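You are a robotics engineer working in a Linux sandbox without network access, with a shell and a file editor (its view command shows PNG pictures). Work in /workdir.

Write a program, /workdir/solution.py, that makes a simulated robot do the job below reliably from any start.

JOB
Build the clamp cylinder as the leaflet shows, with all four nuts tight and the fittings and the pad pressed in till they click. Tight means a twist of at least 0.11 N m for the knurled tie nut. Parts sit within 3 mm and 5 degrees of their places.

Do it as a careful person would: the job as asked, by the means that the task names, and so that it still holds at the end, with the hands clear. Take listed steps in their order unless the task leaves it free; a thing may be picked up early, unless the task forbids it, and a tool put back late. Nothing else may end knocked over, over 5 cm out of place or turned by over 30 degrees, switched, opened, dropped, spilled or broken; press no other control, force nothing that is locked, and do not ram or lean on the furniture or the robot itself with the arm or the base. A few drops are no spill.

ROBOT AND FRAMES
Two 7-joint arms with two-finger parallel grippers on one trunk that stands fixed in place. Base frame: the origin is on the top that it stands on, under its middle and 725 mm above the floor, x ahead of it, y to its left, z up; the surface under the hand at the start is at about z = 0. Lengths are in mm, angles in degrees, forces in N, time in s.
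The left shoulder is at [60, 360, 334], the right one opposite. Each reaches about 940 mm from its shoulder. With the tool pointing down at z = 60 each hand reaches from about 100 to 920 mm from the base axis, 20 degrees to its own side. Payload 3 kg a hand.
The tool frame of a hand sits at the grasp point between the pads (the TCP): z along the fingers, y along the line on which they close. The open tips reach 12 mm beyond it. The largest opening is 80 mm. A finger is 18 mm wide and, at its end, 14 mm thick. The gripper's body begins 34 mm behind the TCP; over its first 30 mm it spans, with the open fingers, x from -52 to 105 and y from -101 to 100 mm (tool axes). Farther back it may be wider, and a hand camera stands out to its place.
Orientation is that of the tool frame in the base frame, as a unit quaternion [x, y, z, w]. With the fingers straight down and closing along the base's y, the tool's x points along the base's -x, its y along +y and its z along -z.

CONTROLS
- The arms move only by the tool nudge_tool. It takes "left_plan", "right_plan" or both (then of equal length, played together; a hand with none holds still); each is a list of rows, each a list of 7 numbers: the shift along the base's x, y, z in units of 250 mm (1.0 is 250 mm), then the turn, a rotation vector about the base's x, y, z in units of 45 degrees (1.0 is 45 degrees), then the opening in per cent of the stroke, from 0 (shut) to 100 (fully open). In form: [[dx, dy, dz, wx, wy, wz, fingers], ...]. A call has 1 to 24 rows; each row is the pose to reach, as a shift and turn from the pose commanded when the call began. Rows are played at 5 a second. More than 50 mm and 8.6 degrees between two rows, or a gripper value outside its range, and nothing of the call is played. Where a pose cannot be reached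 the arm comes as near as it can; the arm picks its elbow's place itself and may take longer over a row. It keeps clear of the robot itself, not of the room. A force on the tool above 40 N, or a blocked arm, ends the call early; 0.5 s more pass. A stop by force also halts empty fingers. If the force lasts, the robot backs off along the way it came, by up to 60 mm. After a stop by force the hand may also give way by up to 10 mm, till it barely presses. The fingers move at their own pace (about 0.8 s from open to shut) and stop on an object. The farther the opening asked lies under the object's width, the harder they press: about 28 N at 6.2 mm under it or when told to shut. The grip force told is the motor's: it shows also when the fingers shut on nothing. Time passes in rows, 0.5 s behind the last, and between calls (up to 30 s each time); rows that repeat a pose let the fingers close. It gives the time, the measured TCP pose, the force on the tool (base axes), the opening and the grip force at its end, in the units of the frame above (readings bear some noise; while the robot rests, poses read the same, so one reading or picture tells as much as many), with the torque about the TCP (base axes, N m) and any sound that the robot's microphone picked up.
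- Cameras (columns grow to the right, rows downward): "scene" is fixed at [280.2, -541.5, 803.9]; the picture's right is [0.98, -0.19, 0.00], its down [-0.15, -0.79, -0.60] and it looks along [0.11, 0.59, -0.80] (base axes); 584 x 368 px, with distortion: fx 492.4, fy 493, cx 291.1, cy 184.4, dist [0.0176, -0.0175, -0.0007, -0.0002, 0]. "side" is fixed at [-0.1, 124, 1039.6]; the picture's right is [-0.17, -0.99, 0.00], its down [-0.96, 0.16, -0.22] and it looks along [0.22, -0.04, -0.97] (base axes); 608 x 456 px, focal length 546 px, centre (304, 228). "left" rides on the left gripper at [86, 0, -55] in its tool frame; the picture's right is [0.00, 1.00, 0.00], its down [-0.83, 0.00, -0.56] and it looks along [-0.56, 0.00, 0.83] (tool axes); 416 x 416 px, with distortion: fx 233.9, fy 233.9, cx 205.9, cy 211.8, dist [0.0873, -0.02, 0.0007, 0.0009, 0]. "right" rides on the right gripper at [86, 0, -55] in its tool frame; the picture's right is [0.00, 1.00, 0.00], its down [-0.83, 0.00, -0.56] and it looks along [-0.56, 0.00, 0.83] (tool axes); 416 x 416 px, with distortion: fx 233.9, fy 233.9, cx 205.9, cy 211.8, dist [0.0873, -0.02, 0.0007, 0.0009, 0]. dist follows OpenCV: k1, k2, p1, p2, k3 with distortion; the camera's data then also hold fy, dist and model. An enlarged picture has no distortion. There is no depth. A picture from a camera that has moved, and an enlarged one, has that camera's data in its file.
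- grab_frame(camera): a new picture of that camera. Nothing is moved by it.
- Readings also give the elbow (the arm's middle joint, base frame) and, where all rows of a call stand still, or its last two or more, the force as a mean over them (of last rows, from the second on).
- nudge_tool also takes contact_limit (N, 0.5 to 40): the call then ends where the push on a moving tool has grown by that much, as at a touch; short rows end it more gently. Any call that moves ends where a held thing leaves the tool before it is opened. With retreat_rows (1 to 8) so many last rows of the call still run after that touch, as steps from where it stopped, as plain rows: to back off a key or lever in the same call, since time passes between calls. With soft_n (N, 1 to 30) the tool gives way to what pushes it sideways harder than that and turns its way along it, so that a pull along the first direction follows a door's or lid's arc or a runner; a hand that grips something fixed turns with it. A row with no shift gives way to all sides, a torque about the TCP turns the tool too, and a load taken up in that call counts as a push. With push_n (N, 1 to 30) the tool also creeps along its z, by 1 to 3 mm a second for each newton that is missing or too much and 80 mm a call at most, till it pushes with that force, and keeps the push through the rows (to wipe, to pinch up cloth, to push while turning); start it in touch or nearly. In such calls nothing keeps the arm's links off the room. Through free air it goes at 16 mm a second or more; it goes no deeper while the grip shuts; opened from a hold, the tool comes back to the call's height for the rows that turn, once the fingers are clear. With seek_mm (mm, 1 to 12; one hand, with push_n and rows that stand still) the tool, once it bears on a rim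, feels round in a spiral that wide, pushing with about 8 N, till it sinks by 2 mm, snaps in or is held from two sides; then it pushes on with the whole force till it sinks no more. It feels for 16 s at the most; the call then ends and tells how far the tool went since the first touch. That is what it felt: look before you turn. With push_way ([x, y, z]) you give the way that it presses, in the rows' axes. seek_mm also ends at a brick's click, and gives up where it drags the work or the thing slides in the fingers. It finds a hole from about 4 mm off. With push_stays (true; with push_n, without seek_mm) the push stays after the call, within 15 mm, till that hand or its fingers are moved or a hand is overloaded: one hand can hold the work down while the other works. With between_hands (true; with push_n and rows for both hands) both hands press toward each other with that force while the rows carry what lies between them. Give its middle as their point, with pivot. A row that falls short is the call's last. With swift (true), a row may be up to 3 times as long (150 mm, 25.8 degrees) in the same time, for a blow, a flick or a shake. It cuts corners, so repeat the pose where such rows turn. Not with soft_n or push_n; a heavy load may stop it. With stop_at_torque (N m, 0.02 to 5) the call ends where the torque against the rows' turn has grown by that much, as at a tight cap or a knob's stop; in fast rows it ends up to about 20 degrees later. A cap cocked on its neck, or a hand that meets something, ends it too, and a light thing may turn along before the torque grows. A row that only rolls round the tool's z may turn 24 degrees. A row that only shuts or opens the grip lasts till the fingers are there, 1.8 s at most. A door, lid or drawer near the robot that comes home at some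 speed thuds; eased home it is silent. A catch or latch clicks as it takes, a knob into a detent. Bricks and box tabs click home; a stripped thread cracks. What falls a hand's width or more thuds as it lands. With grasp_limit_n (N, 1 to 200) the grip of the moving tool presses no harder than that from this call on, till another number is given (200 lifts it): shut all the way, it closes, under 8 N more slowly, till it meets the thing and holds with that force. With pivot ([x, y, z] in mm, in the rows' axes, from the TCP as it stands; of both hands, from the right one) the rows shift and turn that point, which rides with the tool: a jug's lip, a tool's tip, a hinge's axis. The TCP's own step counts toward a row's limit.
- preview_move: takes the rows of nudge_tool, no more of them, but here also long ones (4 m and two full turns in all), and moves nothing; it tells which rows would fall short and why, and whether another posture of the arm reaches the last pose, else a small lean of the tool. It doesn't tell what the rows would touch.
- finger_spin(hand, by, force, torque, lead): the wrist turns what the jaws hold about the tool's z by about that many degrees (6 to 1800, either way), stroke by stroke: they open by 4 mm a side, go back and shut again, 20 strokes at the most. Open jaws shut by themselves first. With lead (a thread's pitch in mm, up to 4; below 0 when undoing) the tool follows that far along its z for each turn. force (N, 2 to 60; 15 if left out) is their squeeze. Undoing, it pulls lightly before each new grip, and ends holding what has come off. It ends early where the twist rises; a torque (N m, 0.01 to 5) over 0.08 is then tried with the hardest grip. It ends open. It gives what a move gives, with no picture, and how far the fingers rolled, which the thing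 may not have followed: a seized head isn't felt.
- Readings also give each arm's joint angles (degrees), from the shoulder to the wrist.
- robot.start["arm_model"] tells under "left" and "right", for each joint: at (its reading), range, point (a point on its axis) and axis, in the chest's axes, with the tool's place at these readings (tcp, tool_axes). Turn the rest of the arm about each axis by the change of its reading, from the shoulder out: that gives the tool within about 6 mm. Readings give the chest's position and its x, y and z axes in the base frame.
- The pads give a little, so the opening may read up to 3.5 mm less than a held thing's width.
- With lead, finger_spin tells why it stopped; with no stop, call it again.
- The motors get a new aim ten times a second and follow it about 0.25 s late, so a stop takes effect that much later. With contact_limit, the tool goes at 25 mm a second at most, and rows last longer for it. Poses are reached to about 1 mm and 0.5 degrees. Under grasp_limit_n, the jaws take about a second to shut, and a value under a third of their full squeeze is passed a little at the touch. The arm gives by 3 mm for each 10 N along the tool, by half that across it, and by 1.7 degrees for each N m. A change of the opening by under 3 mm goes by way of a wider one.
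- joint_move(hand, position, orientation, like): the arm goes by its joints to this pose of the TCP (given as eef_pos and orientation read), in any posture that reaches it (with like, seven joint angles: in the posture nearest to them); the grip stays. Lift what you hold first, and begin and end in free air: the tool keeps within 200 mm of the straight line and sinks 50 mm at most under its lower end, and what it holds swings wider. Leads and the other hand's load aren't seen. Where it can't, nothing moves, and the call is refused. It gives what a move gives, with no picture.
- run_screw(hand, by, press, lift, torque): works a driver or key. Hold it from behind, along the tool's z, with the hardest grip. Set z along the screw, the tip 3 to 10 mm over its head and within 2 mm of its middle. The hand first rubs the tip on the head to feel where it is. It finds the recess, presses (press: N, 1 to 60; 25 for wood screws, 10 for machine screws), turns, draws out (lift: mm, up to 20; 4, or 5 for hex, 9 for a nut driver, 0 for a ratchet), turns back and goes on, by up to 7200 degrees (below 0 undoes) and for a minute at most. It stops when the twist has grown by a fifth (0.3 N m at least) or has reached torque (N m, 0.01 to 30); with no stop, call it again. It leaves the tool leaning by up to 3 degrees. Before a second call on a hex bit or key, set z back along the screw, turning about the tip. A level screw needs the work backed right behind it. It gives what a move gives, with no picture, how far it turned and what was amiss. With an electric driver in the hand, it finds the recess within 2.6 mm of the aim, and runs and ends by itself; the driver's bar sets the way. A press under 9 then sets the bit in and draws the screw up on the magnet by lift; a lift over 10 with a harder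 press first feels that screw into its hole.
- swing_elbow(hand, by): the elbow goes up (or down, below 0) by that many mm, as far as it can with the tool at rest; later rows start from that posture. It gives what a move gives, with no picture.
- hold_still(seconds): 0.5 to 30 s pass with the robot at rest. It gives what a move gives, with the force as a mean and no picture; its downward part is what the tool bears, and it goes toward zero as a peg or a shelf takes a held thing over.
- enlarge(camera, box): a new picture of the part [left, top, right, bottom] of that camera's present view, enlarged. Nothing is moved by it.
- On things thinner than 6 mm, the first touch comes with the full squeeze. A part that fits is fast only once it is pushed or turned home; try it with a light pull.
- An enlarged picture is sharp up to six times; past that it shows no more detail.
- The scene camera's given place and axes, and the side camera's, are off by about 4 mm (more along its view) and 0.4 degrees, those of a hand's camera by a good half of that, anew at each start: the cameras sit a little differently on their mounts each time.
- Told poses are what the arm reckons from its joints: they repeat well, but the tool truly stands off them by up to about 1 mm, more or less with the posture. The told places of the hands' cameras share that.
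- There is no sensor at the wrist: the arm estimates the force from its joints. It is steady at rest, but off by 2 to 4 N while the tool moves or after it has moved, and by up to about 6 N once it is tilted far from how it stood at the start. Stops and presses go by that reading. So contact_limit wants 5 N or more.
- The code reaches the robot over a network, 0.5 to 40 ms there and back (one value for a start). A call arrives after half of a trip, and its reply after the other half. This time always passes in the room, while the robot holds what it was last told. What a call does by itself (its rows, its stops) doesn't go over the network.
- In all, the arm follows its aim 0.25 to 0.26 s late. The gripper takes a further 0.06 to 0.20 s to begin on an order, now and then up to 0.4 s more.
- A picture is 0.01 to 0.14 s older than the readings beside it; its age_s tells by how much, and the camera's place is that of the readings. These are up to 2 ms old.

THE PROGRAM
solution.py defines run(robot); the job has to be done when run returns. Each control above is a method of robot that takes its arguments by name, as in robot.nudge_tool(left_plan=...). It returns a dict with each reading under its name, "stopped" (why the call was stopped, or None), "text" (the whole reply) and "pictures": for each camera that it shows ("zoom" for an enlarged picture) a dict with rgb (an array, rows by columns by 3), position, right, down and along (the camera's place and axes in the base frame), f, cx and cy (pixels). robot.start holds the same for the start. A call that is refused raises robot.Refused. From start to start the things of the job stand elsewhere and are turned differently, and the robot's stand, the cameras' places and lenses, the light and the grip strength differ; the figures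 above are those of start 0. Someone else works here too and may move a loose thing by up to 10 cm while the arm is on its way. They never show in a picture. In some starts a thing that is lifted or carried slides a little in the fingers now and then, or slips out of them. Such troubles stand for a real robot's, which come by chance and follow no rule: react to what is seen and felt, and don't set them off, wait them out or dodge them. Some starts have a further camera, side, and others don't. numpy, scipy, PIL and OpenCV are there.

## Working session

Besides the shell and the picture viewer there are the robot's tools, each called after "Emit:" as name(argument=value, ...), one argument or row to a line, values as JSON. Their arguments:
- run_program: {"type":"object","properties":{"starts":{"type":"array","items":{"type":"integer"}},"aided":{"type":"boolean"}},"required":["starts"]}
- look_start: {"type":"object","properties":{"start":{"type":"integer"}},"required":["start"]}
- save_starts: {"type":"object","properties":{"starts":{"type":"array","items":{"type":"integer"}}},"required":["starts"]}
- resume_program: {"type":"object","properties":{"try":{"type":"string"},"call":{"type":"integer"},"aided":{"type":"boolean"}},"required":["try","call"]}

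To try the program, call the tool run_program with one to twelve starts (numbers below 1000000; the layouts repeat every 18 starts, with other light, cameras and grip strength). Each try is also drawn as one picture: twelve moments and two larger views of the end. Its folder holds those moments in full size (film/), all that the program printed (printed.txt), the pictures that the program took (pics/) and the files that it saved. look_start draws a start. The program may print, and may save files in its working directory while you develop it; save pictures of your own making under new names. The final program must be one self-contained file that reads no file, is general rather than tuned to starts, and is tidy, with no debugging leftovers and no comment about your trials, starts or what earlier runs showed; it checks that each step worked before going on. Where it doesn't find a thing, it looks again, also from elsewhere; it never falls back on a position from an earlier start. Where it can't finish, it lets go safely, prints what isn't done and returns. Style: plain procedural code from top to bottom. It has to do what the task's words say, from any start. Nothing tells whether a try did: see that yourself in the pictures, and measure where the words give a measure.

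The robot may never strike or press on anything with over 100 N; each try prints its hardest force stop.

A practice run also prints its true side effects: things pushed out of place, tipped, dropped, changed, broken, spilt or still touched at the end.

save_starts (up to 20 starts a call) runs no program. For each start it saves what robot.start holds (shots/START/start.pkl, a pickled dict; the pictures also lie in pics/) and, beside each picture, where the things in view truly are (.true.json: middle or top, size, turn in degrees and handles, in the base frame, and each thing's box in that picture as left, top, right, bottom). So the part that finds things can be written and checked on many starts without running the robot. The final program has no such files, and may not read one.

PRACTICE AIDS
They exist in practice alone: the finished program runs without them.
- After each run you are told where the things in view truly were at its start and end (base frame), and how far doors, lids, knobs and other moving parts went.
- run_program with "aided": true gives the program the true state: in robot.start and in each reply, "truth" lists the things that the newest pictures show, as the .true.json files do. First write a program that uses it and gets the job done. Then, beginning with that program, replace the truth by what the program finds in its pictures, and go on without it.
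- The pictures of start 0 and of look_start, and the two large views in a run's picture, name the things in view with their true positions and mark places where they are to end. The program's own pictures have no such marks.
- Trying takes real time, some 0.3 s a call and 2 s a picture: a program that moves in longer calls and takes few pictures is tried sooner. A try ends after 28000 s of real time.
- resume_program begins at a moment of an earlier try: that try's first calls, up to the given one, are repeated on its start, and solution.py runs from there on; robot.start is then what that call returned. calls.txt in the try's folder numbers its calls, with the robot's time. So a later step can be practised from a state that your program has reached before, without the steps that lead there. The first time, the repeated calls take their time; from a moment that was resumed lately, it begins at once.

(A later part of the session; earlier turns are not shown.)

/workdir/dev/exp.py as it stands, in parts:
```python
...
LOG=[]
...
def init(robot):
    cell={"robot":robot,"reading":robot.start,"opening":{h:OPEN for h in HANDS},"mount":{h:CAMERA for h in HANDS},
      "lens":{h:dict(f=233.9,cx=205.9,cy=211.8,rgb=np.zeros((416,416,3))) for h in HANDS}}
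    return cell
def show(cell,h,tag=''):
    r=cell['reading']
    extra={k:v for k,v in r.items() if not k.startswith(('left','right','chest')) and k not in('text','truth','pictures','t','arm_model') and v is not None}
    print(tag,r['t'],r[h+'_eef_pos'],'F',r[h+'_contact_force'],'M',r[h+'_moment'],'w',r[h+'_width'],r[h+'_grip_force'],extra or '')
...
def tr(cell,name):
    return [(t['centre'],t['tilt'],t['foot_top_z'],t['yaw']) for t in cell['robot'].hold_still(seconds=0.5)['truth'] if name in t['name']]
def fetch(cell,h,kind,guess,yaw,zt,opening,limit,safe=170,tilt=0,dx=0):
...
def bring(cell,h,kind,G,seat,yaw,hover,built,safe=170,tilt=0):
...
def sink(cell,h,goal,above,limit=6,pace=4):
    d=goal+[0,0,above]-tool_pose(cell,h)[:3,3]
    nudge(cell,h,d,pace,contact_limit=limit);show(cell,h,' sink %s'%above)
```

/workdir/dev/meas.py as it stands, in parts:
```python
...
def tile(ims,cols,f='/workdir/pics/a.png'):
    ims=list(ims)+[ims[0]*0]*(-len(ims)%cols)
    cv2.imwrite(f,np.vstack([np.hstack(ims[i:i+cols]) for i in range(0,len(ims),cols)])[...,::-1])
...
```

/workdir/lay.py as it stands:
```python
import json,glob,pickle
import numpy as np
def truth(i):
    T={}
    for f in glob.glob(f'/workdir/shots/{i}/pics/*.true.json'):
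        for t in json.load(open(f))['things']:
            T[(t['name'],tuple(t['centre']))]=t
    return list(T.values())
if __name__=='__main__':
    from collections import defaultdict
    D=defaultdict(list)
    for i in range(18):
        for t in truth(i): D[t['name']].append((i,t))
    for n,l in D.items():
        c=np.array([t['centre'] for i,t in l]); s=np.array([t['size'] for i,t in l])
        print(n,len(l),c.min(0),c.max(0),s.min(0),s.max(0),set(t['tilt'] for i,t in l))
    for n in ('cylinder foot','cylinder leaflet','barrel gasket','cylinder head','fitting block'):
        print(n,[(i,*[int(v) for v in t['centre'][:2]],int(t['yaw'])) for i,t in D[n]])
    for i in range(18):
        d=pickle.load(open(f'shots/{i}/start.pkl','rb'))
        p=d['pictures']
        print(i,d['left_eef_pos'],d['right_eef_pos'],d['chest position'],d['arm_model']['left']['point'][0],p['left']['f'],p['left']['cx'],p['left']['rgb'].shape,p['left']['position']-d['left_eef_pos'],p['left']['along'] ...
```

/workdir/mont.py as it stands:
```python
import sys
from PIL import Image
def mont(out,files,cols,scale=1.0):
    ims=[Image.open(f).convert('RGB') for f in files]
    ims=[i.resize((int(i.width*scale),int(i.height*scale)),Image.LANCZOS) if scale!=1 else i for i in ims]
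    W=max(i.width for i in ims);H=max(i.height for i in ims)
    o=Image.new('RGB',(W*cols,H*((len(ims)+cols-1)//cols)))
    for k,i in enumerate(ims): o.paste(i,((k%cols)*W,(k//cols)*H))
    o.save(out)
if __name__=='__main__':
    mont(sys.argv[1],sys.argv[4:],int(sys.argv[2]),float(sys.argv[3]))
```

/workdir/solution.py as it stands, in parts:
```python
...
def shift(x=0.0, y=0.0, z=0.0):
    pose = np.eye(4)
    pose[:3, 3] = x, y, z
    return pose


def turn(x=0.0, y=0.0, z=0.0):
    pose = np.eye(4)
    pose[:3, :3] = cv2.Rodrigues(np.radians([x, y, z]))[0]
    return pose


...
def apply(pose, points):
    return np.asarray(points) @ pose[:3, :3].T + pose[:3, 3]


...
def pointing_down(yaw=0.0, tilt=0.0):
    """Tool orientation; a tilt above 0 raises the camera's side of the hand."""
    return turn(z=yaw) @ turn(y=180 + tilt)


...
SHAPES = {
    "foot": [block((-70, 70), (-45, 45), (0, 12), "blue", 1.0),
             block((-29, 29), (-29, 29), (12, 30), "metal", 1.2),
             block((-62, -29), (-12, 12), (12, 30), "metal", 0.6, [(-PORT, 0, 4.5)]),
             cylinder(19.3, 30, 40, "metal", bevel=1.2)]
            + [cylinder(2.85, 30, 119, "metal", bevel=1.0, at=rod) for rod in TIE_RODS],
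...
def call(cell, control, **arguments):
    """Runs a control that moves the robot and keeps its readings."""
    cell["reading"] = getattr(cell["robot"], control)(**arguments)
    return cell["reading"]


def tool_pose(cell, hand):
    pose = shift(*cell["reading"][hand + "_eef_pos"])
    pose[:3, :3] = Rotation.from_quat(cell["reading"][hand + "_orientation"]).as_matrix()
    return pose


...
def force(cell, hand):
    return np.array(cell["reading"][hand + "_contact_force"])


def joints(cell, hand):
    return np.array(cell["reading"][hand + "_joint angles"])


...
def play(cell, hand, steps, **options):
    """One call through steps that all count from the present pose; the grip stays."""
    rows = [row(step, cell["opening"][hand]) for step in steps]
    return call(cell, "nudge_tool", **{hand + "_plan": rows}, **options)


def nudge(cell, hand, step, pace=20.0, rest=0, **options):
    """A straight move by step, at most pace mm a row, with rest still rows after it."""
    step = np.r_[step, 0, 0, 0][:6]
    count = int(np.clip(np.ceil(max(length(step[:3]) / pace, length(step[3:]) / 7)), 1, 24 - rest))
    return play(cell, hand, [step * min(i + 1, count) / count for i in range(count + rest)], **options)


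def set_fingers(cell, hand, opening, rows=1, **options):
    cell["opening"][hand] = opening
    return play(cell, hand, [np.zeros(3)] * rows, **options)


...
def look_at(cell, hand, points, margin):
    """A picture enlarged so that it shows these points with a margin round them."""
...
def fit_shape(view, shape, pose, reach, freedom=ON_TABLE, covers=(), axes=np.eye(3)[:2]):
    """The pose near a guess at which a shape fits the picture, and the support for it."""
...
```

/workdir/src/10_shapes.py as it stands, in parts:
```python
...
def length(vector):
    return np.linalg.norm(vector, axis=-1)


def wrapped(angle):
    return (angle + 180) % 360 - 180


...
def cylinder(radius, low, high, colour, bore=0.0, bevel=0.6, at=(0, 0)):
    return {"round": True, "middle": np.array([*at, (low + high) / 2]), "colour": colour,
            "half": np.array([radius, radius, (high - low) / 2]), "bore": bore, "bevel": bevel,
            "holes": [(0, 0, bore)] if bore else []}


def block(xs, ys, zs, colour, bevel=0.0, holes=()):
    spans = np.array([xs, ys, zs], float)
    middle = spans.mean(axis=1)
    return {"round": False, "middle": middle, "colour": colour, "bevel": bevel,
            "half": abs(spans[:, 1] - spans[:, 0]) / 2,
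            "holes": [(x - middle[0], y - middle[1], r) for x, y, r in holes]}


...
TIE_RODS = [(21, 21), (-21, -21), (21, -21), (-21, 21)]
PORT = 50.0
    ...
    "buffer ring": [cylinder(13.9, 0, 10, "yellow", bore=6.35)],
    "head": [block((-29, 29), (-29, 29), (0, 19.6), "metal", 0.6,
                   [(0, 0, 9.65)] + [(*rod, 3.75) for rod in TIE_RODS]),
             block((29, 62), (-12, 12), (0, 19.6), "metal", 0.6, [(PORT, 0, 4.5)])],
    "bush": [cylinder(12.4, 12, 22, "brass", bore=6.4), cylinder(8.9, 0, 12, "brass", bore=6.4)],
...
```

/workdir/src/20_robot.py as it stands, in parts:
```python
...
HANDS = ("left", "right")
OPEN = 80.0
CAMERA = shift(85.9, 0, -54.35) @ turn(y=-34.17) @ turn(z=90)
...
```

```bash
cd /workdir && cat > dev/e9.py <<'EOF'
def run(robot):
    cell=init(robot);h='right'
    cell['mount'],cell['F'],T,built,G,g=pickle.load(open('/workdir/dev/state007.pkl','rb'))
    cell['opening'][h]=0;F=shift(270,-78,0)@turn(z=165.75)
    try:
        nudge(cell,h,[0,0,60])
        P=shift(325,40,140)@pointing_down(-115,-60)
        call(cell,'joint_move',hand='left',position=P[:3,3].tolist(),orientation=Rotation.from_matrix(P[:3,:3]).as_quat().tolist());show(cell,'left','L')
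        look_at(cell,'left',apply(F,[15,0,210]),50)
        nudge(cell,h,[0,0,-60])
        g=np.array([266.95,-76.44,111.49])
        nudge(cell,h,g+[0,0,52]-tool_pose(cell,h)[:3,3]);sink(cell,h,g,28);sink(cell,h,g,18,pace=1.5);sink(cell,h,g,-5,pace=2)
        look_at(cell,'left',apply(F,[15,0,100]),50);print(tr(cell,'cylinder head'))
        set_fingers(cell,h,70);nudge(cell,h,[0,0,60]);look_at(cell,'left',apply(F,[15,0,100]),50);print(tr(cell,'cylinder head'),tr(cell,'barrel'))
    finally:
        pickle.dump(LOG,open('log.pkl','wb'))
    print(' '*3000)
EOF
cat src/[123]*.py dev/exp.py dev/e9.py > solution.py
```

```text
(no output)
```

Emit:
resume_program(
  try="008_start13",
  call=90,
  aided=true,
)

```text
start 13: the program ran to its end; ended at 128 s after 15 calls; force stops 0; side effects: none; picture: runs/009_start13/film.png
truly, at the start (base frame, mm): cylinder foot middle [270.0, -78.0, 60.0], turned 166.0 degrees; barrel gasket middle [143.0, 50.0, 14.0], turned -81.0 degrees; cylinder barrel middle [430.0, -60.0, 30.0], turned 90.0 degrees; piston middle [197.0, 208.0, 50.0], turned -160.0 degrees; buffer ring middle [280.0, 85.0, 5.0], turned 8.0 degrees; cylinder head middle [573.0, -223.0, 10.0], turned -81.0 degrees; rod bush middle [341.0, -274.0, 11.0], turned -24.0 degrees; knurled tie nut middle [393.0, -127.0, 7.0], turned 95.0 degrees; knurled tie nut middle [438.0, -126.0, 7.0], turned 123.0 degrees; knurled tie nut middle [275.0, -193.0, 7.0], turned 180.0 degrees; knurled tie nut middle [391.0, -197.0, 7.0], turned 8.0 degrees; red air fitting middle [366.0, -411.0, 16.0], turned 124.0 degrees; blue air fitting middle [447.0, -3.0, 16.0], turned 3.0 degrees; pressure pad middle [285.0, 207.0, 9.0], turned 108.0 degrees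; cylinder leaflet middle [629.0, 150.0, 133.0], turned -90.0 degrees; fitting block middle [445.0, -250.0, 10.0], turned -90.0 degrees
truly, at the end (base frame, mm): cylinder foot middle [270.0, -78.0, 60.0], turned 166.0 degrees; barrel gasket middle [271.0, -78.0, 32.0], turned -65.0 degrees; cylinder barrel middle [270.0, -78.0, 64.0], turned 155.0 degrees; piston middle [269.0, -78.0, 90.0], turned -125.0 degrees; cylinder head middle [254.0, -74.0, 102.0], turned 166.0 degrees; rod bush middle [341.0, -274.0, 11.0], turned -24.0 degrees; knurled tie nut middle [393.0, -127.0, 7.0], turned 95.0 degrees; knurled tie nut middle [438.0, -126.0, 7.0], turned 123.0 degrees; knurled tie nut middle [275.0, -193.0, 7.0], turned 180.0 degrees; knurled tie nut middle [391.0, -197.0, 7.0], turned 8.0 degrees; red air fitting middle [366.0, -411.0, 16.0], turned 124.0 degrees; blue air fitting middle [447.0, -3.0, 16.0], turned 3.0 degrees; pressure pad middle [285.0, 207.0, 9.0], turned 108.0 degrees; gasket rest middle [143.0, 50.0, 6.0], turned -81.0 degrees; fitting block middle [445.0, -250.0, 10.0], turned -90.0 degrees; cylinder leaflet middle [629.0, 150.0, 133.0], turned -90.0 degrees
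```

```bash
cd /workdir && cut -c1-260 runs/009_start13/printed.txt; python3 mont.py /tmp/m.png 3 1.2 runs/009_start13/pics/*zoom.png
```

```text
L 114.9 [325.0, 39.7, 140.0] F [2.4, 2.2, -0.4] M [0.22, 0.4, -0.37] w 79.9 0.0 
 sink 28 118.6 [267.0, -76.5, 138.9] F [1.8, 0.2, 0.1] M [0.06, 0.07, 0.16] w 57.8 30.8 
 sink 18 120.5 [266.8, -76.9, 130.0] F [0.1, 0.8, -1.2] M [-0.05, -0.14, 0.09] w 57.8 31.1 
 sink -5 123.3 [267.0, -76.5, 111.5] F [0.2, -1.6, 0.5] M [0.18, -0.22, -0.04] w 57.8 31.0 {'stopped': "stopped in row 11 (right hand): the force on the tool changed by as much as was asked; the commanded pose now lies on the row's line, as far along as the to
[([254.0, -73.0, 104.0], 0, [94.0, 114.0], 166.0)]
[([254.0, -74.0, 102.0], 5, [89.0, 116.0], 166.0)] [([271.0, -78.0, 32.0], 0, [30.0, 34.0], -65.0), ([270.0, -78.0, 64.0], 0, [34.0, 94.0], 155.0)]
                                                                                                                                                                                                                                                                    
```

View /tmp/m.png

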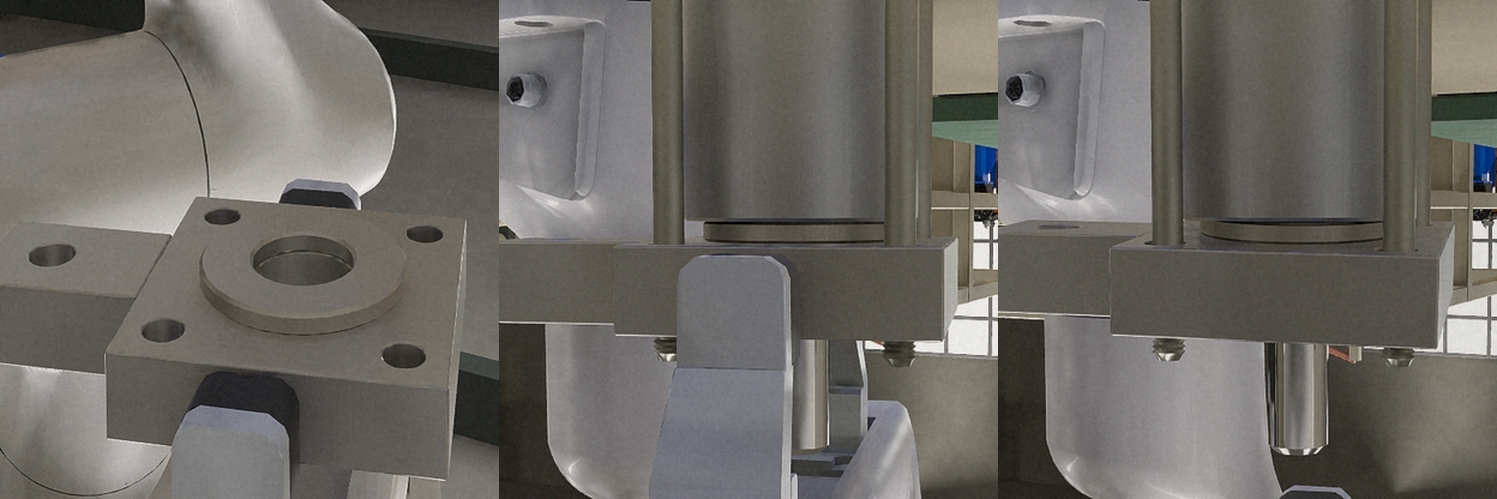

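```bash
cd /workdir && python3 - <<'EOF'
import pickle,numpy as np
np.set_printoptions(precision=2,suppress=True,linewidth=200)
d=pickle.load(open('shots/0/start.pkl','rb'))
print(d.keys())
for h in ('left','right'):
    for k,v in d['arm_model'][h].items(): print(h,k,np.array(v).tolist())
for i in range(18):
    d=pickle.load(open(f'shots/{i}/start.pkl','rb'));print(i,d['chest position'],np.array(d['chest axes']).ravel()[[1,2,5]],d['left_eef_pos'],d['right_eef_pos'],d['left_orientation'])
EOF
python3 - <<'EOF'
import re
p='/workdir/src/10_shapes.py';s=open(p).read()
s=s.replace('''    "head": [block((-29, 29), (-29, 29), (0, 19.6), "metal", 0.6,
                   [(0, 0, 9.65)] + [(*rod, 3.75) for rod in TIE_RODS]),
             block((29, 62), (-12, 12), (0, 19.6), "metal", 0.6, [(PORT, 0, 4.5)])],''','''    "head": [block((-29, 29), (-29, 29), (4, 19.8), "metal", 0.6,
                   [(0, 0, 9.65)] + [(*rod, 3.75) for rod in TIE_RODS]),
             block((29, 62), (-12, 12), (4, 19.8), "metal", 0.6, [(PORT, 0, 4.5)]),
             cylinder(19.3, 0, 4, "metal", bore=9.65)],''')
open(p,'w').write(s)
EOF
```

```text
dict_keys(['stopped', 'text', 't', 'left_eef_pos', 'left_orientation', 'left_contact_force', 'left_moment', 'left_width', 'left_grip_force', 'left_joint angles', 'left_elbow', 'right_eef_pos', 'right_orientation', 'right_contact_force', 'right_moment', 'right_width', 'right_grip_force', 'right_joint angles', 'right_elbow', 'chest position', 'chest axes', 'pictures', 'arm_model'])
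left at [-12.64, -17.99, 0.84, 144.34, 0.32, 53.66, -12.02]
left range [[-164.0, 164.0], [-99.0, 99.0], [-164.0, 164.0], [6.0, 174.0], [-164.0, 164.0], [-33.0, 179.0], [-209.0, 119.0]]
left point [[60.0, 360.0, 0.0], [60.0, 360.0, 0.0], [-35.2, 338.6, 300.6], [41.6, 354.6, 326.1], [392.0, 428.8, 164.9], [392.0, 428.8, 164.9], [478.0, 447.2, 57.8]]
left axis [[0.0, 0.0, -1.0], [-0.2189, 0.9758, 0.0], [0.3013, 0.0676, -0.9511], [-0.2052, 0.9787, 0.0045], [-0.7876, -0.1679, 0.5928], [-0.2085, 0.978, 0.0], [0.0004, 0.0001, 1.0]]
left slides [False, False, False, False, False, False, False]
left tcp [478.0, 447.2, -42.2]
left tool_axes [[-1.0, -0.0002, 0.0004], [-0.0002, 1.0, -0.0001], [-0.0004, -0.0001, -1.0]]
right at [24.5, 4.46, 4.85, 116.84, -0.43, 58.72, 29.56]
right range [[-164.0, 164.0], [-99.0, 99.0], [-164.0, 164.0], [6.0, 174.0], [-164.0, 164.0], [-33.0, 179.0], [-209.0, 119.0]]
right point [[60.0, -360.0, 0.0], [60.0, -360.0, 0.0], [82.4, -349.8, 315.1], [154.1, -309.5, 308.7], [477.1, -127.0, 179.8], [477.1, -127.0, 179.8], [553.6, -83.6, 72.8]]
right axis [[0.0, 0.0, 1.0], [-0.4147, 0.91, 0.0], [0.0708, 0.0323, 0.997], [-0.4899, 0.8718, 0.0066], [0.7433, 0.4216, -0.5193], [-0.4933, 0.8699, 0.0002], [-0.0002, 0.0001, -1.0]]
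right slides [False, False, False, False, False, False, False]
right tcp [553.6, -83.5, -27.2]
right tool_axes [[-1.0, 0.0, 0.0002], [0.0, 1.0, 0.0001], [-0.0002, 0.0001, -1.0]]
0 [-0.0, 0.0, 334.1] [0. 0. 0.] [477.8, 447.5, 291.7] [553.7, -83.3, 306.7] [0.0, 1.0, 0.0, 0.0]
1 [0.0, 0.0, 334.1] [0. 0. 0.] [605.5, 181.4, 275.6] [557.9, -373.1, 318.1] [0.0, 1.0, 0.0, 0.0]
2 [-0.0, 0.2, 334.1] [0. 0. 0.] [533.6, 168.4, 262.8] [473.0, -234.3, 331.7] [0.0, 1.0, 0.0, 0.0]
3 [-0.0, -0.2, 334.0] [0. 0. 0.] [515.7, 430.1, 264.0] [554.4, -78.6, 307.0] [0.0, 1.0, 0.0, 0.0]
4 [-0.0, 0.1, 334.0] [0. 0. 0.] [477.3, 355.2, 345.2] [547.0, -118.1, 313.6] [0.0, 1.0, 0.0, 0.0]
5 [0.0, -0.2, 334.0] [0. 0. 0.] [630.6, 125.8, 341.2] [458.2, -368.8, 346.7] [0.0, 1.0, 0.0, 0.0]
6 [0.0, -0.1, 334.0] [0. 0. 0.] [546.1, 391.2, 286.1] [592.8, -121.6, 309.3] [0.0, 1.0, 0.0, 0.0]
7 [0.0, -0.1, 334.0] [0. 0. 0.] [556.4, 62.6, 318.8] [507.1, -312.7, 262.4] [0.0, 1.0, 0.0, 0.0]
8 [-0.2, 0.1, 333.9] [0. 0. 0.] [594.8, 186.0, 312.7] [518.9, -230.5, 280.1] [-0.001, 1.0, -0.001, 0.0]
9 [0.0, -0.1, 333.9] [0. 0. 0.] [518.4, 295.5, 270.0] [519.4, -249.0, 348.0] [0.001, 1.0, 0.0, 0.0]
10 [-0.0, 0.1, 334.1] [0. 0. 0.] [548.9, 109.6, 276.0] [542.3, -361.0, 353.3] [0.0, 1.0, 0.0, -0.001]
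11 [0.0, 0.1, 333.9] [0. 0. 0.] [649.4, 242.0, 290.0] [641.6, -215.2, 323.4] [0.0, 1.0, 0.0, 0.0]
12 [0.0, -0.1, 334.1] [0. 0. 0.] [517.3, 178.7, 252.6] [527.2, -232.6, 279.0] [0.0, 1.0, 0.0, 0.001]
13 [-0.1, 0.0, 333.8] [0. 0. 0.] [571.6, 68.9, 323.8] [452.3, -356.0, 247.1] [-0.001, 1.0, 0.0, 0.0]
14 [0.0, 0.0, 334.0] [0. 0. 0.] [426.0, 524.7, 349.1] [485.0, 9.6, 341.3] [0.0, 1.0, 0.0, 0.0]
15 [-0.1, 0.1, 334.0] [0. 0. 0.] [643.9, 191.1, 246.4] [605.4, -290.8, 288.9] [0.0, 1.0, 0.0, 0.0]
16 [0.1, 0.1, 333.9] [0. 0. 0.] [524.4, 289.4, 251.1] [622.7, -170.2, 327.9] [0.0, 1.0, 0.0, 0.0]
17 [-0.1, 0.1, 334.0] [0. 0. 0.] [354.9, 404.5, 285.6] [575.1, 107.0, 328.7] [-0.001, 1.0, 0.0, -0.001]
```

```bash
cd /workdir && cat > src/25_arm.py <<'EOF'

def read_arm(start, hand):
    """The arm's joint axes and its tool pose at the start, in the base frame."""
    model = {key: np.array(value, float) for key, value in start["arm_model"][hand].items()}
    chest = shift(*start["chest position"])
    chest[:3, :3] = np.transpose(start["chest axes"])
    tool = shift(*model["tcp"])
    tool[:3, :3] = model["tool_axes"].T
    return {"at": model["at"], "range": model["range"], "point": apply(chest, model["point"]),
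            "axis": model["axis"] @ chest[:3, :3].T / length(model["axis"])[:, None], "tool": chest @ tool}


def arm_at(arm, postures):
    """Tool poses, joint points and joint axes for rows of seven joint angles."""
    chain = np.tile(np.eye(4), (len(postures), 1, 1))
    points, axes = [], []
    for point, axis, angles in zip(arm["point"], arm["axis"], (postures - arm["at"]).T):
        points.append(chain[:, :3, :3] @ point + chain[:, :3, 3])
        axes.append(chain[:, :3, :3] @ axis)
        joint = np.tile(np.eye(4), (len(postures), 1, 1))
        joint[:, :3, :3] = Rotation.from_rotvec(angles[:, None] * axis, degrees=True).as_matrix()
        joint[:, :3, 3] = point - joint[:, :3, :3] @ point
        chain = chain @ joint
    return chain @ arm["tool"], np.stack(points, axis=1), np.stack(axes, axis=1)


def postures_for(arm, tools):
    """Joint angles with the elbow upright for tool poses, and how many degrees each keeps from its limits."""
    tools = np.asarray(tools)
    away = tools[:, :2, 3] - 207 * tools[:, :2, 2] - arm["point"][0, :2]
    bearing = np.degrees(np.arctan2(away[:, 1], away[:, 0]))
    yaw = np.degrees(np.arctan2(-tools[:, 0, 1], tools[:, 1, 1]))
    sense = np.sign(arm["axis"][0, 2])
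    postures = np.tile([0.0, 10, 0, 125, 0, 45, 0], (len(tools), 1))
    postures[:, 0], postures[:, 6] = sense * bearing, sense * (bearing - yaw)
    for _ in range(16):
        reached, points, axes = arm_at(arm, postures)
        spin = Rotation.from_matrix(tools[:, :3, :3] @ reached[:, :3, :3].transpose(0, 2, 1)).as_rotvec()
        error = np.hstack([tools[:, :3, 3] - reached[:, :3, 3], 300 * spin])
        slopes = np.concatenate([np.cross(axes, reached[:, None, :3, 3] - points), 300 * axes], axis=2)
        slopes[:, 2] = 0
        change = np.linalg.solve(slopes @ slopes.transpose(0, 2, 1) + 200 * np.eye(7), slopes @ error[..., None])[..., 0]
        postures += np.degrees(change / np.maximum(1, 2.5 * abs(change).max(axis=1, keepdims=True)))
    middle = arm["range"].mean(axis=1)
    postures = middle + wrapped(postures - middle)
    spare = np.minimum(postures - arm["range"][:, 0], arm["range"][:, 1] - postures).min(axis=1)
    spare = np.minimum(spare, postures[:, 3] - STRAIGHT_ELBOW)
    return postures, np.where(length(error) < 1, spare, -90.0)


EOF
sed -i 's/^OPEN = 80.0/OPEN = 80.0\nSTRAIGHT_ELBOW = 32.0/' src/20_robot.py
cat src/[123]*.py > dev/core.py
cat > dev/t1.py <<'EOF'
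import sys;sys.path.insert(0,'/workdir');sys.path.insert(0,'/workdir/dev')
from core import *
import pickle,time
from lay import truth
np.set_printoptions(precision=1,suppress=True,linewidth=200)
d=pickle.load(open('/workdir/shots/0/start.pkl','rb'))
arms={h:read_arm(d,h) for h in HANDS}
for h in HANDS:
    print(postures_for(arms[h],[shift(*d[h+'_eef_pos'])@pointing_down(0)]),d[h+'_joint angles'])
t=time.time()
for z in (10,100,160,230,330):
  for tilt in (0,15,30,-15,-30):
    R=np.arange(50,950,10)
    q,s=postures_for(arms['right'],[shift(60+r,-360,z)@pointing_down(0,tilt) for r in R])
    print(z,tilt,R[s>5].min(),R[s>5].max())
print(time.time()-t)
for i in range(18):
    T=truth(i);f=[t for t in T if t['name']=='cylinder foot'][0]
    D=lambda t,s:int(np.hypot(t['centre'][0]-60,t['centre'][1]-360*s))
    print(i,'foot',f['centre'][:2],f['yaw'],D(f,1),D(f,-1),'|',' '.join('%s %d/%d'%(t['name'].split()[-1][:4],D(t,1),D(t,-1)) for t in T if not any(300<D(t,s)<760 and 300<D(f,s)<720 for s in (1,-1)) and t['name'].split()[-1] not in('leaflet','block','rest')))
EOF
python3 dev/t1.py
```

```text
(array([[-11.8, -18. ,   0. , 144.4,  -0. ,  53.6, -11.8]]), array([29.6])) [-12.6, -18.0, 0.8, 144.3, 0.3, 53.7, -12.0]
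(array([[ 29.2,   4.5,   0. , 116.9,  -0. ,  58.7,  29.3]]), array([57.1])) [24.5, 4.5, 4.8, 116.8, -0.4, 58.7, 29.6]
10 0 300 790
10 15 260 740
10 30 200 680
10 -15 350 840
10 -30 540 870
100 0 330 800
100 15 280 740
100 30 220 680
100 -15 380 850
100 -30 450 880
160 0 330 800
160 15 270 740
160 30 210 680
160 -15 380 850
160 -30 420 890
230 0 310 790
230 15 250 730
230 30 190 670
230 -15 370 850
230 -30 420 890
330 0 220 770
330 15 140 710
330 30 80 650
330 -15 310 830
330 -30 390 880
0.3357357978820801
0 foot [328.0, 106.0] 33.0 369 537 | pist 287/827
1 foot [401.0, 284.0] 121.0 349 728 | gask 276/523
2 foot [316.0, 116.0] 2.0 353 540 | 
3 foot [343.0, 153.0] -156.0 350 585 | 
4 foot [309.0, 385.0] -27.0 250 785 | foot 250/785 gask 240/551 barr 334/564 pist 468/353 ring 126/601 head 712/279 bush 701/499 nut 649/503 nut 475/439 nut 640/209 nut 615/252 fitt 390/333 fitt 488/571 pad 367/382
5 foot [308.0, -37.0] -129.0 468 407 | 
6 foot [194.0, 62.0] -176.0 326 442 | 
7 foot [172.0, -22.0] -4.0 398 356 | 
8 foot [434.0, 230.0] -89.0 395 698 | 
9 foot [319.0, 8.0] 63.0 437 450 | 
10 foot [218.0, 83.0] 169.0 318 470 | pist 228/760
11 foot [327.0, 60.0] 177.0 401 497 | 
12 foot [151.0, -84.0] 10.0 453 290 | pist 299/560 ring 171/607 pad 203/724
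13 foot [270.0, -78.0] 166.0 485 351 | 
14 foot [312.0, 285.0] 3.0 262 692 | gask 245/792 barr 375/970 pad 344/845
15 foot [270.0, -10.0] -113.0 425 408 | 
16 foot [617.0, 10.0] 76.0 657 668 | 
17 foot [377.0, 229.0] -67.0 343 668 | ring 157/877
```

```bash
cd /workdir && cat >> dev/exp.py <<'EOF'
_d=pickle.load(open('/workdir/shots/13/start.pkl','rb'));ARMS={h:read_arm(_d,h) for h in HANDS}
def over(cell,h,T,z):
    p=tool_pose(cell,h)
    if p[2,3]<z-2: nudge(cell,h,[0,0,z-p[2,3]],30)
    T=shift(z=max(0,z-T[2,3]))@T
    q,s=postures_for(ARMS[h],[T]);q0=joints(cell,h);t0=cell['reading']['t']
    call(cell,'joint_move',hand=h,position=T[:3,3].tolist(),orientation=Rotation.from_matrix(T[:3,:3]).as_quat().tolist(),like=q[0].tolist())
    print('  jm',q0,q[0],s,joints(cell,h),round(cell['reading']['t']-t0,1),cell['reading']['stopped'])
def circle_in(cell,h,r,push,n=16,turns=2):
    a=np.arange(1,n+1)/n
    st=[[r*min(1,2*u)*np.cos(turns*2*np.pi*u),r*min(1,2*u)*np.sin(turns*2*np.pi*u),0] for u in a]+[[0,0,0]]
    play(cell,h,st,push_n=push);show(cell,h,' circle')
EOF
cat > dev/e10.py <<'EOF'
ROD=[cylinder(5.8,115,140,"metal",bevel=1.2)]
def run(robot):
    cell=init(robot);h='right'
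    cell['mount'],cell['F'],T,built,G,g=pickle.load(open('/workdir/dev/state007.pkl','rb'))
    built=built[:3];cell['opening'][h]=0
    try:
        circle_in(cell,h,1.5,6);print(cell['reading']['text'])
        set_fingers(cell,h,70);nudge(cell,h,[0,0,60]);look_at(cell,h,apply(cell['F'],[0,0,112]),50);print(tr(cell,'cylinder head'),tr(cell,'piston'));built.append(('head',shift(z=90)))
        G=fetch(cell,h,'bush',T['rod bush'][0],100,25.5,40,200,200)
        g=bring(cell,h,'bush',G,[0,0,98],-40,148,built,200)
        v=look_at(cell,h,apply(cell['F'],[0,0,135]),25);P,s=fit_shape(v,ROD,cell['F'],3,covers=[v['fingers'],(SHAPES['bush'],v['tool']@G)]);print('rod',P[:3,3],s)
        sink(cell,h,g,36,pace=1.5)
        if cell['reading']['stopped']: circle_in(cell,h,2,5)
        sink(cell,h,g,-4,pace=2)
        if tool_pose(cell,h)[2,3]>g[2]+2: circle_in(cell,h,2,5)
        set_fingers(cell,h,36);nudge(cell,h,[0,0,60]);look_at(cell,h,apply(cell['F'],[0,0,112]),50);print(tr(cell,'bush'));built.append(('bush',shift(z=98)))
        B=T['fitting block'][0]
        G=fetch(cell,h,'nut',max(T['knurled tie nut'],key=lambda P:length(P[:3,3]-B[:3,3])-1000*(P[1,3]>200)),90,15,28,200,200)
        g=bring(cell,h,'nut',G,[21,21,110],-135,143,built,200);sink(cell,h,g,12)
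    finally:
        pickle.dump(LOG,open('log.pkl','wb'));pickle.dump((cell['mount'],cell['F'],T,built,G,g),open('/workdir/dev/state.pkl','wb'))
    print(' '*3000)
EOF
cat src/[123]*.py dev/exp.py dev/e10.py > solution.py
```

```text
(no output)
```

Emit:
resume_program(
  try="008_start13",
  call=96,
  aided=true,
)

```text
start 13: the program ran to its end; ended at 169 s after 43 calls; force stops 0; side effects: none; picture: runs/010_start13/film.png
truly, at the start (base frame, mm): cylinder foot middle [270.0, -78.0, 60.0], turned 166.0 degrees; barrel gasket middle [143.0, 50.0, 14.0], turned -81.0 degrees; cylinder barrel middle [430.0, -60.0, 30.0], turned 90.0 degrees; piston middle [197.0, 208.0, 50.0], turned -160.0 degrees; buffer ring middle [280.0, 85.0, 5.0], turned 8.0 degrees; cylinder head middle [573.0, -223.0, 10.0], turned -81.0 degrees; rod bush middle [341.0, -274.0, 11.0], turned -24.0 degrees; knurled tie nut middle [393.0, -127.0, 7.0], turned 95.0 degrees; knurled tie nut middle [438.0, -126.0, 7.0], turned 123.0 degrees; knurled tie nut middle [275.0, -193.0, 7.0], turned 180.0 degrees; knurled tie nut middle [391.0, -197.0, 7.0], turned 8.0 degrees; red air fitting middle [366.0, -411.0, 16.0], turned 124.0 degrees; blue air fitting middle [447.0, -3.0, 16.0], turned 3.0 degrees; pressure pad middle [285.0, 207.0, 9.0], turned 108.0 degrees; cylinder leaflet middle [629.0, 150.0, 133.0], turned -90.0 degrees; fitting block middle [445.0, -250.0, 10.0], turned -90.0 degrees
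truly, at the end (base frame, mm): cylinder foot middle [270.0, -78.0, 60.0], turned 166.0 degrees; barrel gasket middle [271.0, -78.0, 32.0], turned -65.0 degrees; cylinder barrel middle [270.0, -78.0, 64.0], turned 155.0 degrees; piston middle [270.0, -78.0, 90.0], turned -125.0 degrees; cylinder head middle [254.0, -74.0, 102.0], turned 166.0 degrees; rod bush middle [270.0, -78.0, 112.0], turned 4.0 degrees; knurled tie nut middle [393.0, -127.0, 7.0], turned 95.0 degrees; knurled tie nut middle [438.0, -126.0, 7.0], turned 123.0 degrees; knurled tie nut middle [275.0, -193.0, 7.0], turned 180.0 degrees; knurled tie nut middle [391.0, -197.0, 7.0], turned 8.0 degrees; red air fitting middle [366.0, -411.0, 16.0], turned 124.0 degrees; blue air fitting middle [447.0, -3.0, 16.0], turned 3.0 degrees; pressure pad middle [285.0, 207.0, 9.0], turned 108.0 degrees; gasket rest middle [143.0, 50.0, 6.0], turned -81.0 degrees; fitting block middle [445.0, -250.0, 10.0], turned -90.0 degrees
```

```bash
cd /workdir && cut -c1-400 runs/010_start13/printed.txt; tail -2 runs/010_start13/calls.txt; python3 mont.py /tmp/m.png 4 0.7 runs/010_start13/pics/*zoom.png
```

```text
 circle 120.6 [267.5, -76.6, 111.2] F [-0.9, -3.5, 5.5] M [0.02, -0.25, -0.09] w 57.8 31.5 
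t: 120.6
left_eef_pos: [300.4, 649.5, 340.1]
left_orientation: [-0.422, 0.907, 0.0, -0.003]
left_contact_force: [0.4, 0.5, 1.4]
left_moment: [-0.02, 0.13, 0.04]
left_width: 79.9
left_grip_force: 0.0
left_joint angles: [-16.3, -35.7, -30.5, 146.9, -19.1, 66.5, 16.0]
left_elbow: [-73.8, 365.0, 632.0]
right_eef_pos: [267.5, -76.6, 111.2]
right_orientation: [0.125, 0.992, 0.002, 0.002]
right_contact_force: [-0.9, -3.5, 5.5]
right_moment: [0.02, -0.25, -0.09]
right_width: 57.8
right_grip_force: 31.5
right_joint angles: [25.3, -4.5, 30.4, 165.1, 6.6, 18.7, 63.7]
right_elbow: [84.0, -303.1, 655.0]
right joints allow a turn about the tool's z of: [60.0, -270.0]
chest position: [-0.1, 0.0, 333.8]
chest axes: [[1.0, 0.0, 0.0], [0.0, 1.0, 0.0], [0.0, 0.0, 1.0]]
[([254.0, -74.0, 102.0], 5, [89.0, 116.0], 166.0)] [([270.0, -78.0, 90.0], 0, [40.0, 140.0], -125.0)]
  jm [ 30.6 -23.5  26.3 163.1  16.2  39.1  56.6] [ 17.   -34.14   0.   172.96   0.01  41.17 -82.98] [1.04] [ 17.6 -34.2  -0.6 173.1  -0.6  40.9 -82.5] 4.0 None
bush seen [ 340.92 -274.12    0.  ] -21.765344266288853 0.6884528414130732
down 134.9 [340.3, -273.7, 25.4] F [-1.9, 1.9, 0.4] M [-0.16, -0.29, 0.18] w 40.0 0.2 
shut 136.0 [340.3, -273.7, 25.3] F [-1.1, 1.2, -0.1] M [-0.08, -0.25, 0.14] w 24.0 30.9 
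 grip [ 1.77 -0.03 25.14] 0.554994415125081
  jm [ -32.4  -55.8   60.1  168.9   54.5   61.6 -121.7] [ 53.7  -21.3    0.   163.19   0.01  38.1  -71.86] [10.81] [ 53.1 -21.3   0.6 163.2   0.6  37.9 -72.2] 3.1 None
 inhand [-0.58 -0.06  0.21  0.42 -1.24 -0.  ] 0.61
 foot [269.41 -78.32  -0.13] 165.82 0.73
 goal [269.07 -77.45 123.08] 0
 aligned 142.6 [268.2, -77.3, 171.5] F [0.5, -0.4, -0.4] M [0.11, -0.18, 0.04] w 24.0 30.8 
rod [268.94 -77.41  -0.13] 0.6504111434474136
 sink 36 145.0 [269.4, -77.6, 159.3] F [0.4, 1.3, -1.2] M [-0.02, -0.14, 0.04] w 24.0 31.4 
 sink -4 148.2 [269.5, -77.4, 138.3] F [-3.0, 0.1, 0.4] M [0.05, -0.47, 0.12] w 24.0 31.5 {'stopped': "stopped in row 14 (right hand): the force on the tool changed by as much as was asked; the commanded pose now lies on the row's line, as far along as the tool got", 'stopped in row 14 (right hand)': "the force on the tool changed by as much as was asked; the commanded pose now lies on the row's l
 circle 152.2 [269.4, -77.8, 134.5] F [1.0, -0.5, -1.9] M [0.24, -0.14, 0.13] w 24.0 31.5 
[([270.0, -78.0, 112.0], 2, [100.0, 124.0], 4.0)]
  jm [ 52.3 -21.4   1.3 163.2   0.2  38.4 -72.1] [ 37.82 -39.96   0.   176.51   0.01  43.44 -52.17] [-2.51] [ 73.8 -50.8 -47.1 173.8 -43.8  54.9 -21.6] 2.1 None
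nut seen [ 274.4  -192.82    0.  ] 179.40425385918687 0.6186915992671608
down 160.9 [274.4, -193.2, 163.4] F [1.2, -0.9, 0.7] M [0.23, -0.08, 0.08] w 28.1 0.1 
shut 162.2 [274.4, -193.2, 163.4] F [0.7, -0.7, 1.2] M [0.24, -0.12, 0.07] w 0.0 24.2 
 grip [  1.09   0.2  163.48] 0.6337144639756944
  jm [ 81.4 -58.5 -56.1 172.8 -52.8  62.4 -15.3] [ 55.25 -39.73   0.   159.07   0.01  60.65  24.44] [14.93] [ 53.6 -39.6   1.7 159.    1.2  60.6  23.6] 2.4 None
 inhand [-0.47 -3.33  0.92 -0.4   3.03 -0.01] 0.1
 foot [268.95 -77.23  -0.28] 165.46 0.69
 goal [244.45 -91.96 273.41] 0
 aligned 167.2 [244.4, -92.3, 305.1] F [2.2, 0.3, 0.8] M [0.14, -0.07, -0.02] w 0.0 24.2 
 sink 12 168.7 [243.9, -92.5, 285.2] F [0.3, -0.1, 0.6] M [0.12, -0.26, 0.02] w 0.0 23.9 
                                                                                                                                                                                                                                                                                                                                                                                                                
138 167.2 s nudge_tool
139 168.7 s nudge_tool
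```

View /tmp/m.png

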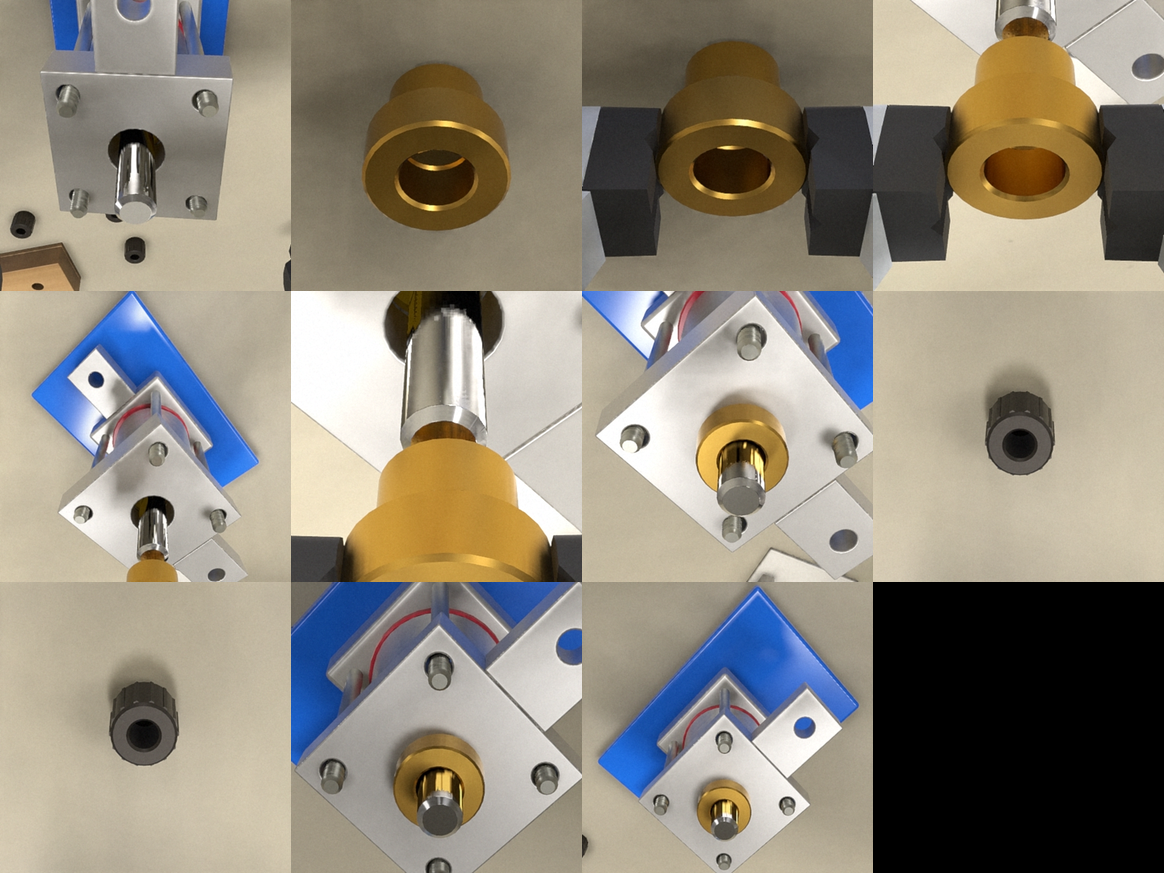

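```bash
cd /workdir && cat > dev/e11.py <<'EOF'
def run(robot):
    cell=init(robot);h='right'
    cell['mount'],cell['F'],T,built,G,g=pickle.load(open('/workdir/dev/state007.pkl','rb'))
    cell['opening'][h]=0;g=np.array([266.95,-76.44,111.49])
    def to(d,**k): nudge(cell,h,g+d-tool_pose(cell,h)[:3,3],**k)
    try:
        play(cell,h,[[0,0,0]]*2,push_n=12,seek_mm=3);show(cell,h,'seek');print(cell['reading']['text'][:400])
        print(tr(cell,'cylinder head'),tr(cell,'barrel'),tr(cell,'piston'))
        for d in [(0,0),(1,0),(0,1),(-1,0),(0,-1),(-1,-1),(1,-1),(0,0)]:
            to([*d,4]);to([*d,3]);show(cell,h,'  at %s'%(d,));to([*d,-5],pace=1.5,contact_limit=10);print(cell['reading'][h+'_eef_pos'],force(cell,h))
    finally:
        pickle.dump(LOG,open('log.pkl','wb'))
    print(' '*3000)
EOF
cat src/[123]*.py dev/exp.py dev/e11.py > solution.py
```

```text
(no output)
```

Emit:
resume_program(
  try="008_start13",
  call=96,
  aided=true,
)

```text
start 13: the program ran to its end; ended at 153 s after 28 calls; force stops 0; side effects: cyl head is still touched; picture: runs/011_start13/film.png
truly, at the start (base frame, mm): cylinder foot middle [270.0, -78.0, 60.0], turned 166.0 degrees; barrel gasket middle [143.0, 50.0, 14.0], turned -81.0 degrees; cylinder barrel middle [430.0, -60.0, 30.0], turned 90.0 degrees; piston middle [197.0, 208.0, 50.0], turned -160.0 degrees; buffer ring middle [280.0, 85.0, 5.0], turned 8.0 degrees; cylinder head middle [573.0, -223.0, 10.0], turned -81.0 degrees; rod bush middle [341.0, -274.0, 11.0], turned -24.0 degrees; knurled tie nut middle [393.0, -127.0, 7.0], turned 95.0 degrees; knurled tie nut middle [438.0, -126.0, 7.0], turned 123.0 degrees; knurled tie nut middle [275.0, -193.0, 7.0], turned 180.0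 degrees; knurled tie nut middle [391.0, -197.0, 7.0], turned 8.0 degrees; red air fitting middle [366.0, -411.0, 16.0], turned 124.0 degrees; blue air fitting middle [447.0, -3.0, 16.0], turned 3.0 degrees; pressure pad middle [285.0, 207.0, 9.0], turned 108.0 degrees; cylinder leaflet middle [629.0, 150.0, 133.0], turned -90.0 degrees; fitting block middle [445.0, -250.0, 10.0], turned -90.0 degrees
truly, at the end (base frame, mm): cylinder foot middle [270.0, -78.0, 60.0], turned 166.0 degrees; barrel gasket middle [271.0, -78.0, 32.0], turned -65.0 degrees; cylinder barrel middle [271.0, -77.0, 64.0], turned 154.0 degrees; piston middle [271.0, -77.0, 90.0], turned -125.0 degrees; cylinder head middle [255.0, -73.0, 100.0], turned 166.0 degrees; rod bush middle [341.0, -274.0, 11.0], turned -24.0 degrees; knurled tie nut middle [393.0, -127.0, 7.0], turned 95.0 degrees; knurled tie nut middle [438.0, -126.0, 7.0], turned 123.0 degrees; knurled tie nut middle [275.0, -193.0, 7.0], turned 180.0 degrees; knurled tie nut middle [391.0, -197.0, 7.0], turned 8.0 degrees; red air fitting middle [366.0, -411.0, 16.0], turned 124.0 degrees; blue air fitting middle [447.0, -3.0, 16.0], turned 3.0 degrees; pressure pad middle [285.0, 207.0, 9.0], turned 108.0 degrees; gasket rest middle [143.0, 50.0, 6.0], turned -81.0 degrees; fitting block middle [445.0, -250.0, 10.0], turned -90.0 degrees; cylinder leaflet middle [629.0, 150.0, 133.0], turned -90.0 degrees
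```

```bash
cd /workdir && cut -c1-600 runs/011_start13/printed.txt | grep -v '^ *$'
```

```text
seek 124.9 [267.8, -77.1, 107.6] F [-0.7, 0.0, -2.1] M [0.09, -0.07, -0.28] w 57.8 30.8 {'stopped': 'stopped in row 2 (right hand): it sank and bears again, or is held from two sides; the commanded pose is now the measured one', 'the right tool went since the first touch': [0.5, -0.4, -3.4], 'stopped in row 2 (right hand)': 'it sank and bears again, or is held from two sides; the commanded pose is now the measured one'}
t: 124.9
left_eef_pos: [300.4, 649.5, 340.1]
left_orientation: [-0.422, 0.907, 0.0, -0.003]
left_contact_force: [-1.4, 0.8, -0.1]
left_mean force: [-0.61, 0.17, 1.07]
left_moment: [-0.1, -0.04, 0.03]
left_width: 79.9
left_grip_force: 0.0
left_joint angles: [-16.3, -35.7, -30.5, 146.9, -19.1, 66.5, 16.0]
left_elbow: [-73.8, 365.0, 632.0]
right_eef_pos: [267.8, -77.1, 107.6]
right_orientation: [0.12
[([255.0, -74.0, 100.0], 1, [90.0, 111.0], 166.0)] [([271.0, -78.0, 32.0], 0, [30.0, 34.0], -65.0), ([270.0, -79.0, 64.0], 0, [34.0, 94.0], 154.0)] [([270.0, -78.0, 90.0], 0, [40.0, 140.0], -125.0)]
  at (0, 0) 129.3 [266.8, -76.9, 114.6] F [-1.1, -0.8, -1.9] M [-0.08, -0.21, -0.18] w 57.8 31.1 
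[267.1, -76.7, 107.9] [-0.5 -3.8  0.5]
  at (1, 0) 132.8 [267.3, -76.6, 114.7] F [-3.8, -5.3, -2.6] M [-0.03, -0.18, -0.22] w 57.8 30.9 
[267.8, -76.8, 109.3] [-2.3 -3.5 -2.1]
  at (0, 1) 136.1 [267.1, -75.1, 115.4] F [-1.7, -6.4, -3.5] M [0.17, -0.26, -0.22] w 57.8 30.9 
[266.8, -76.4, 108.0] [-0.8 -5.7  0.4]
  at (-1, 0) 139.4 [266.4, -76.1, 114.5] F [0.8, -4.4, -5.2] M [0.01, -0.3, -0.11] w 57.8 30.7 
[266.4, -76.1, 107.9] [ 3.3 -3.6  0.2]
  at (0, -1) 142.6 [266.7, -77.5, 114.3] F [0.4, 0.7, -1.5] M [0.07, -0.08, -0.11] w 57.8 31.0 
[266.9, -77.8, 111.3] [ 1.3 -0.6 -0.3]
  at (-1, -1) 145.6 [265.9, -77.2, 114.7] F [0.5, 2.3, -3.4] M [-0.14, -0.05, -0.19] w 57.8 31.5 
[266.1, -77.3, 111.3] [ 1.3  0.5 -0.3]
  at (1, -1) 148.5 [267.5, -77.8, 114.0] F [-4.3, 2.0, -1.9] M [0.03, 0.03, -0.06] w 57.8 31.1 
[267.6, -77.8, 111.3] [-1.3 -0.4  1.4]
  at (0, 0) 151.3 [267.4, -76.6, 115.2] F [-0.1, 0.1, -2.3] M [0.06, -0.11, -0.19] w 57.8 31.4 
[267.0, -76.3, 107.8] [-1.2  0.5 -2. ]
```

```bash
cd /workdir && cat >> dev/exp.py <<'EOF'
def show(cell,h,tag=''):
    r=cell['reading']
    extra={k:(v[:200] if isinstance(v,str) else v) for k,v in r.items() if not k.startswith(('left','right','chest','stopped in')) and k not in('text','truth','pictures','t','arm_model') and v is not None}
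    print(tag,r['t'],r[h+'_eef_pos'],'F',r[h+'_contact_force'],'M',r[h+'_moment'],'w',r[h+'_width'],r[h+'_grip_force'],extra or '')
def seek(cell,h,mm=3,push=12,**k):
    play(cell,h,[[0,0,0]]*2,push_n=push,seek_mm=mm,**k);show(cell,h,' seek')
def tail(cell): print('   TXT',[l for l in cell['reading']['text'].split('\n') if not l.startswith(('left_','right_','chest'))])
EOF
cat > dev/e12.py <<'EOF'
ROD=[cylinder(5.8,115,140,"metal",bevel=1.2)]
def run(robot):
    cell=init(robot);h='right'
    cell['mount'],cell['F'],T,built,G,g=pickle.load(open('/workdir/dev/state007.pkl','rb'))
    built=built[:3];cell['opening'][h]=0
    try:
        set_fingers(cell,h,70);nudge(cell,h,[0,0,60]);look_at(cell,h,apply(cell['F'],[0,0,112]),50);print(tr(cell,'cylinder head'),tr(cell,'piston'));built.append(('head',shift(z=90)))
        G=fetch(cell,h,'bush',T['rod bush'][0],100,25.5,40,200,200)
        g=bring(cell,h,'bush',G,[0,0,98],-90,148,built,200)
        v=look_at(cell,h,apply(cell['F'],[0,0,135]),25);P,s=fit_shape(v,ROD,cell['F'],3,covers=[v['fingers'],(SHAPES['bush'],v['tool']@G)]);print('rod',P[:3,3],s)
        sink(cell,h,g,-4,pace=3)
        for k in range(2):
            if tool_pose(cell,h)[2,3]>g[2]+2: seek(cell,h)
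        set_fingers(cell,h,36);nudge(cell,h,[0,0,60]);look_at(cell,h,apply(cell['F'],[0,0,112]),50);print(tr(cell,'bush'));built.append(('bush',shift(z=98)))
        G=fetch(cell,h,'nut',T['knurled tie nut'][0],0,14,28,200,200)
        g=bring(cell,h,'nut',G,[21,21,110],-135,143,built,200);sink(cell,h,g,12);sink(cell,h,g,0,pace=1.5);print(tr(cell,'nut'))
        for k in range(3):
            call(cell,'finger_spin',hand=h,by=360,lead=1.0,torque=0.15);show(cell,h,'spin');tail(cell);print([t for t in tr(cell,'nut') if t[0][2]>50])
        look_at(cell,h,apply(cell['F'],[21,21,118]),25)
    finally:
        pickle.dump(LOG,open('log.pkl','wb'));pickle.dump((cell['mount'],cell['F'],T,built,G,g),open('/workdir/dev/state.pkl','wb'))
    print(' '*3000)
EOF
cat src/[123]*.py dev/exp.py dev/e12.py > solution.py
```

```text
(no output)
```

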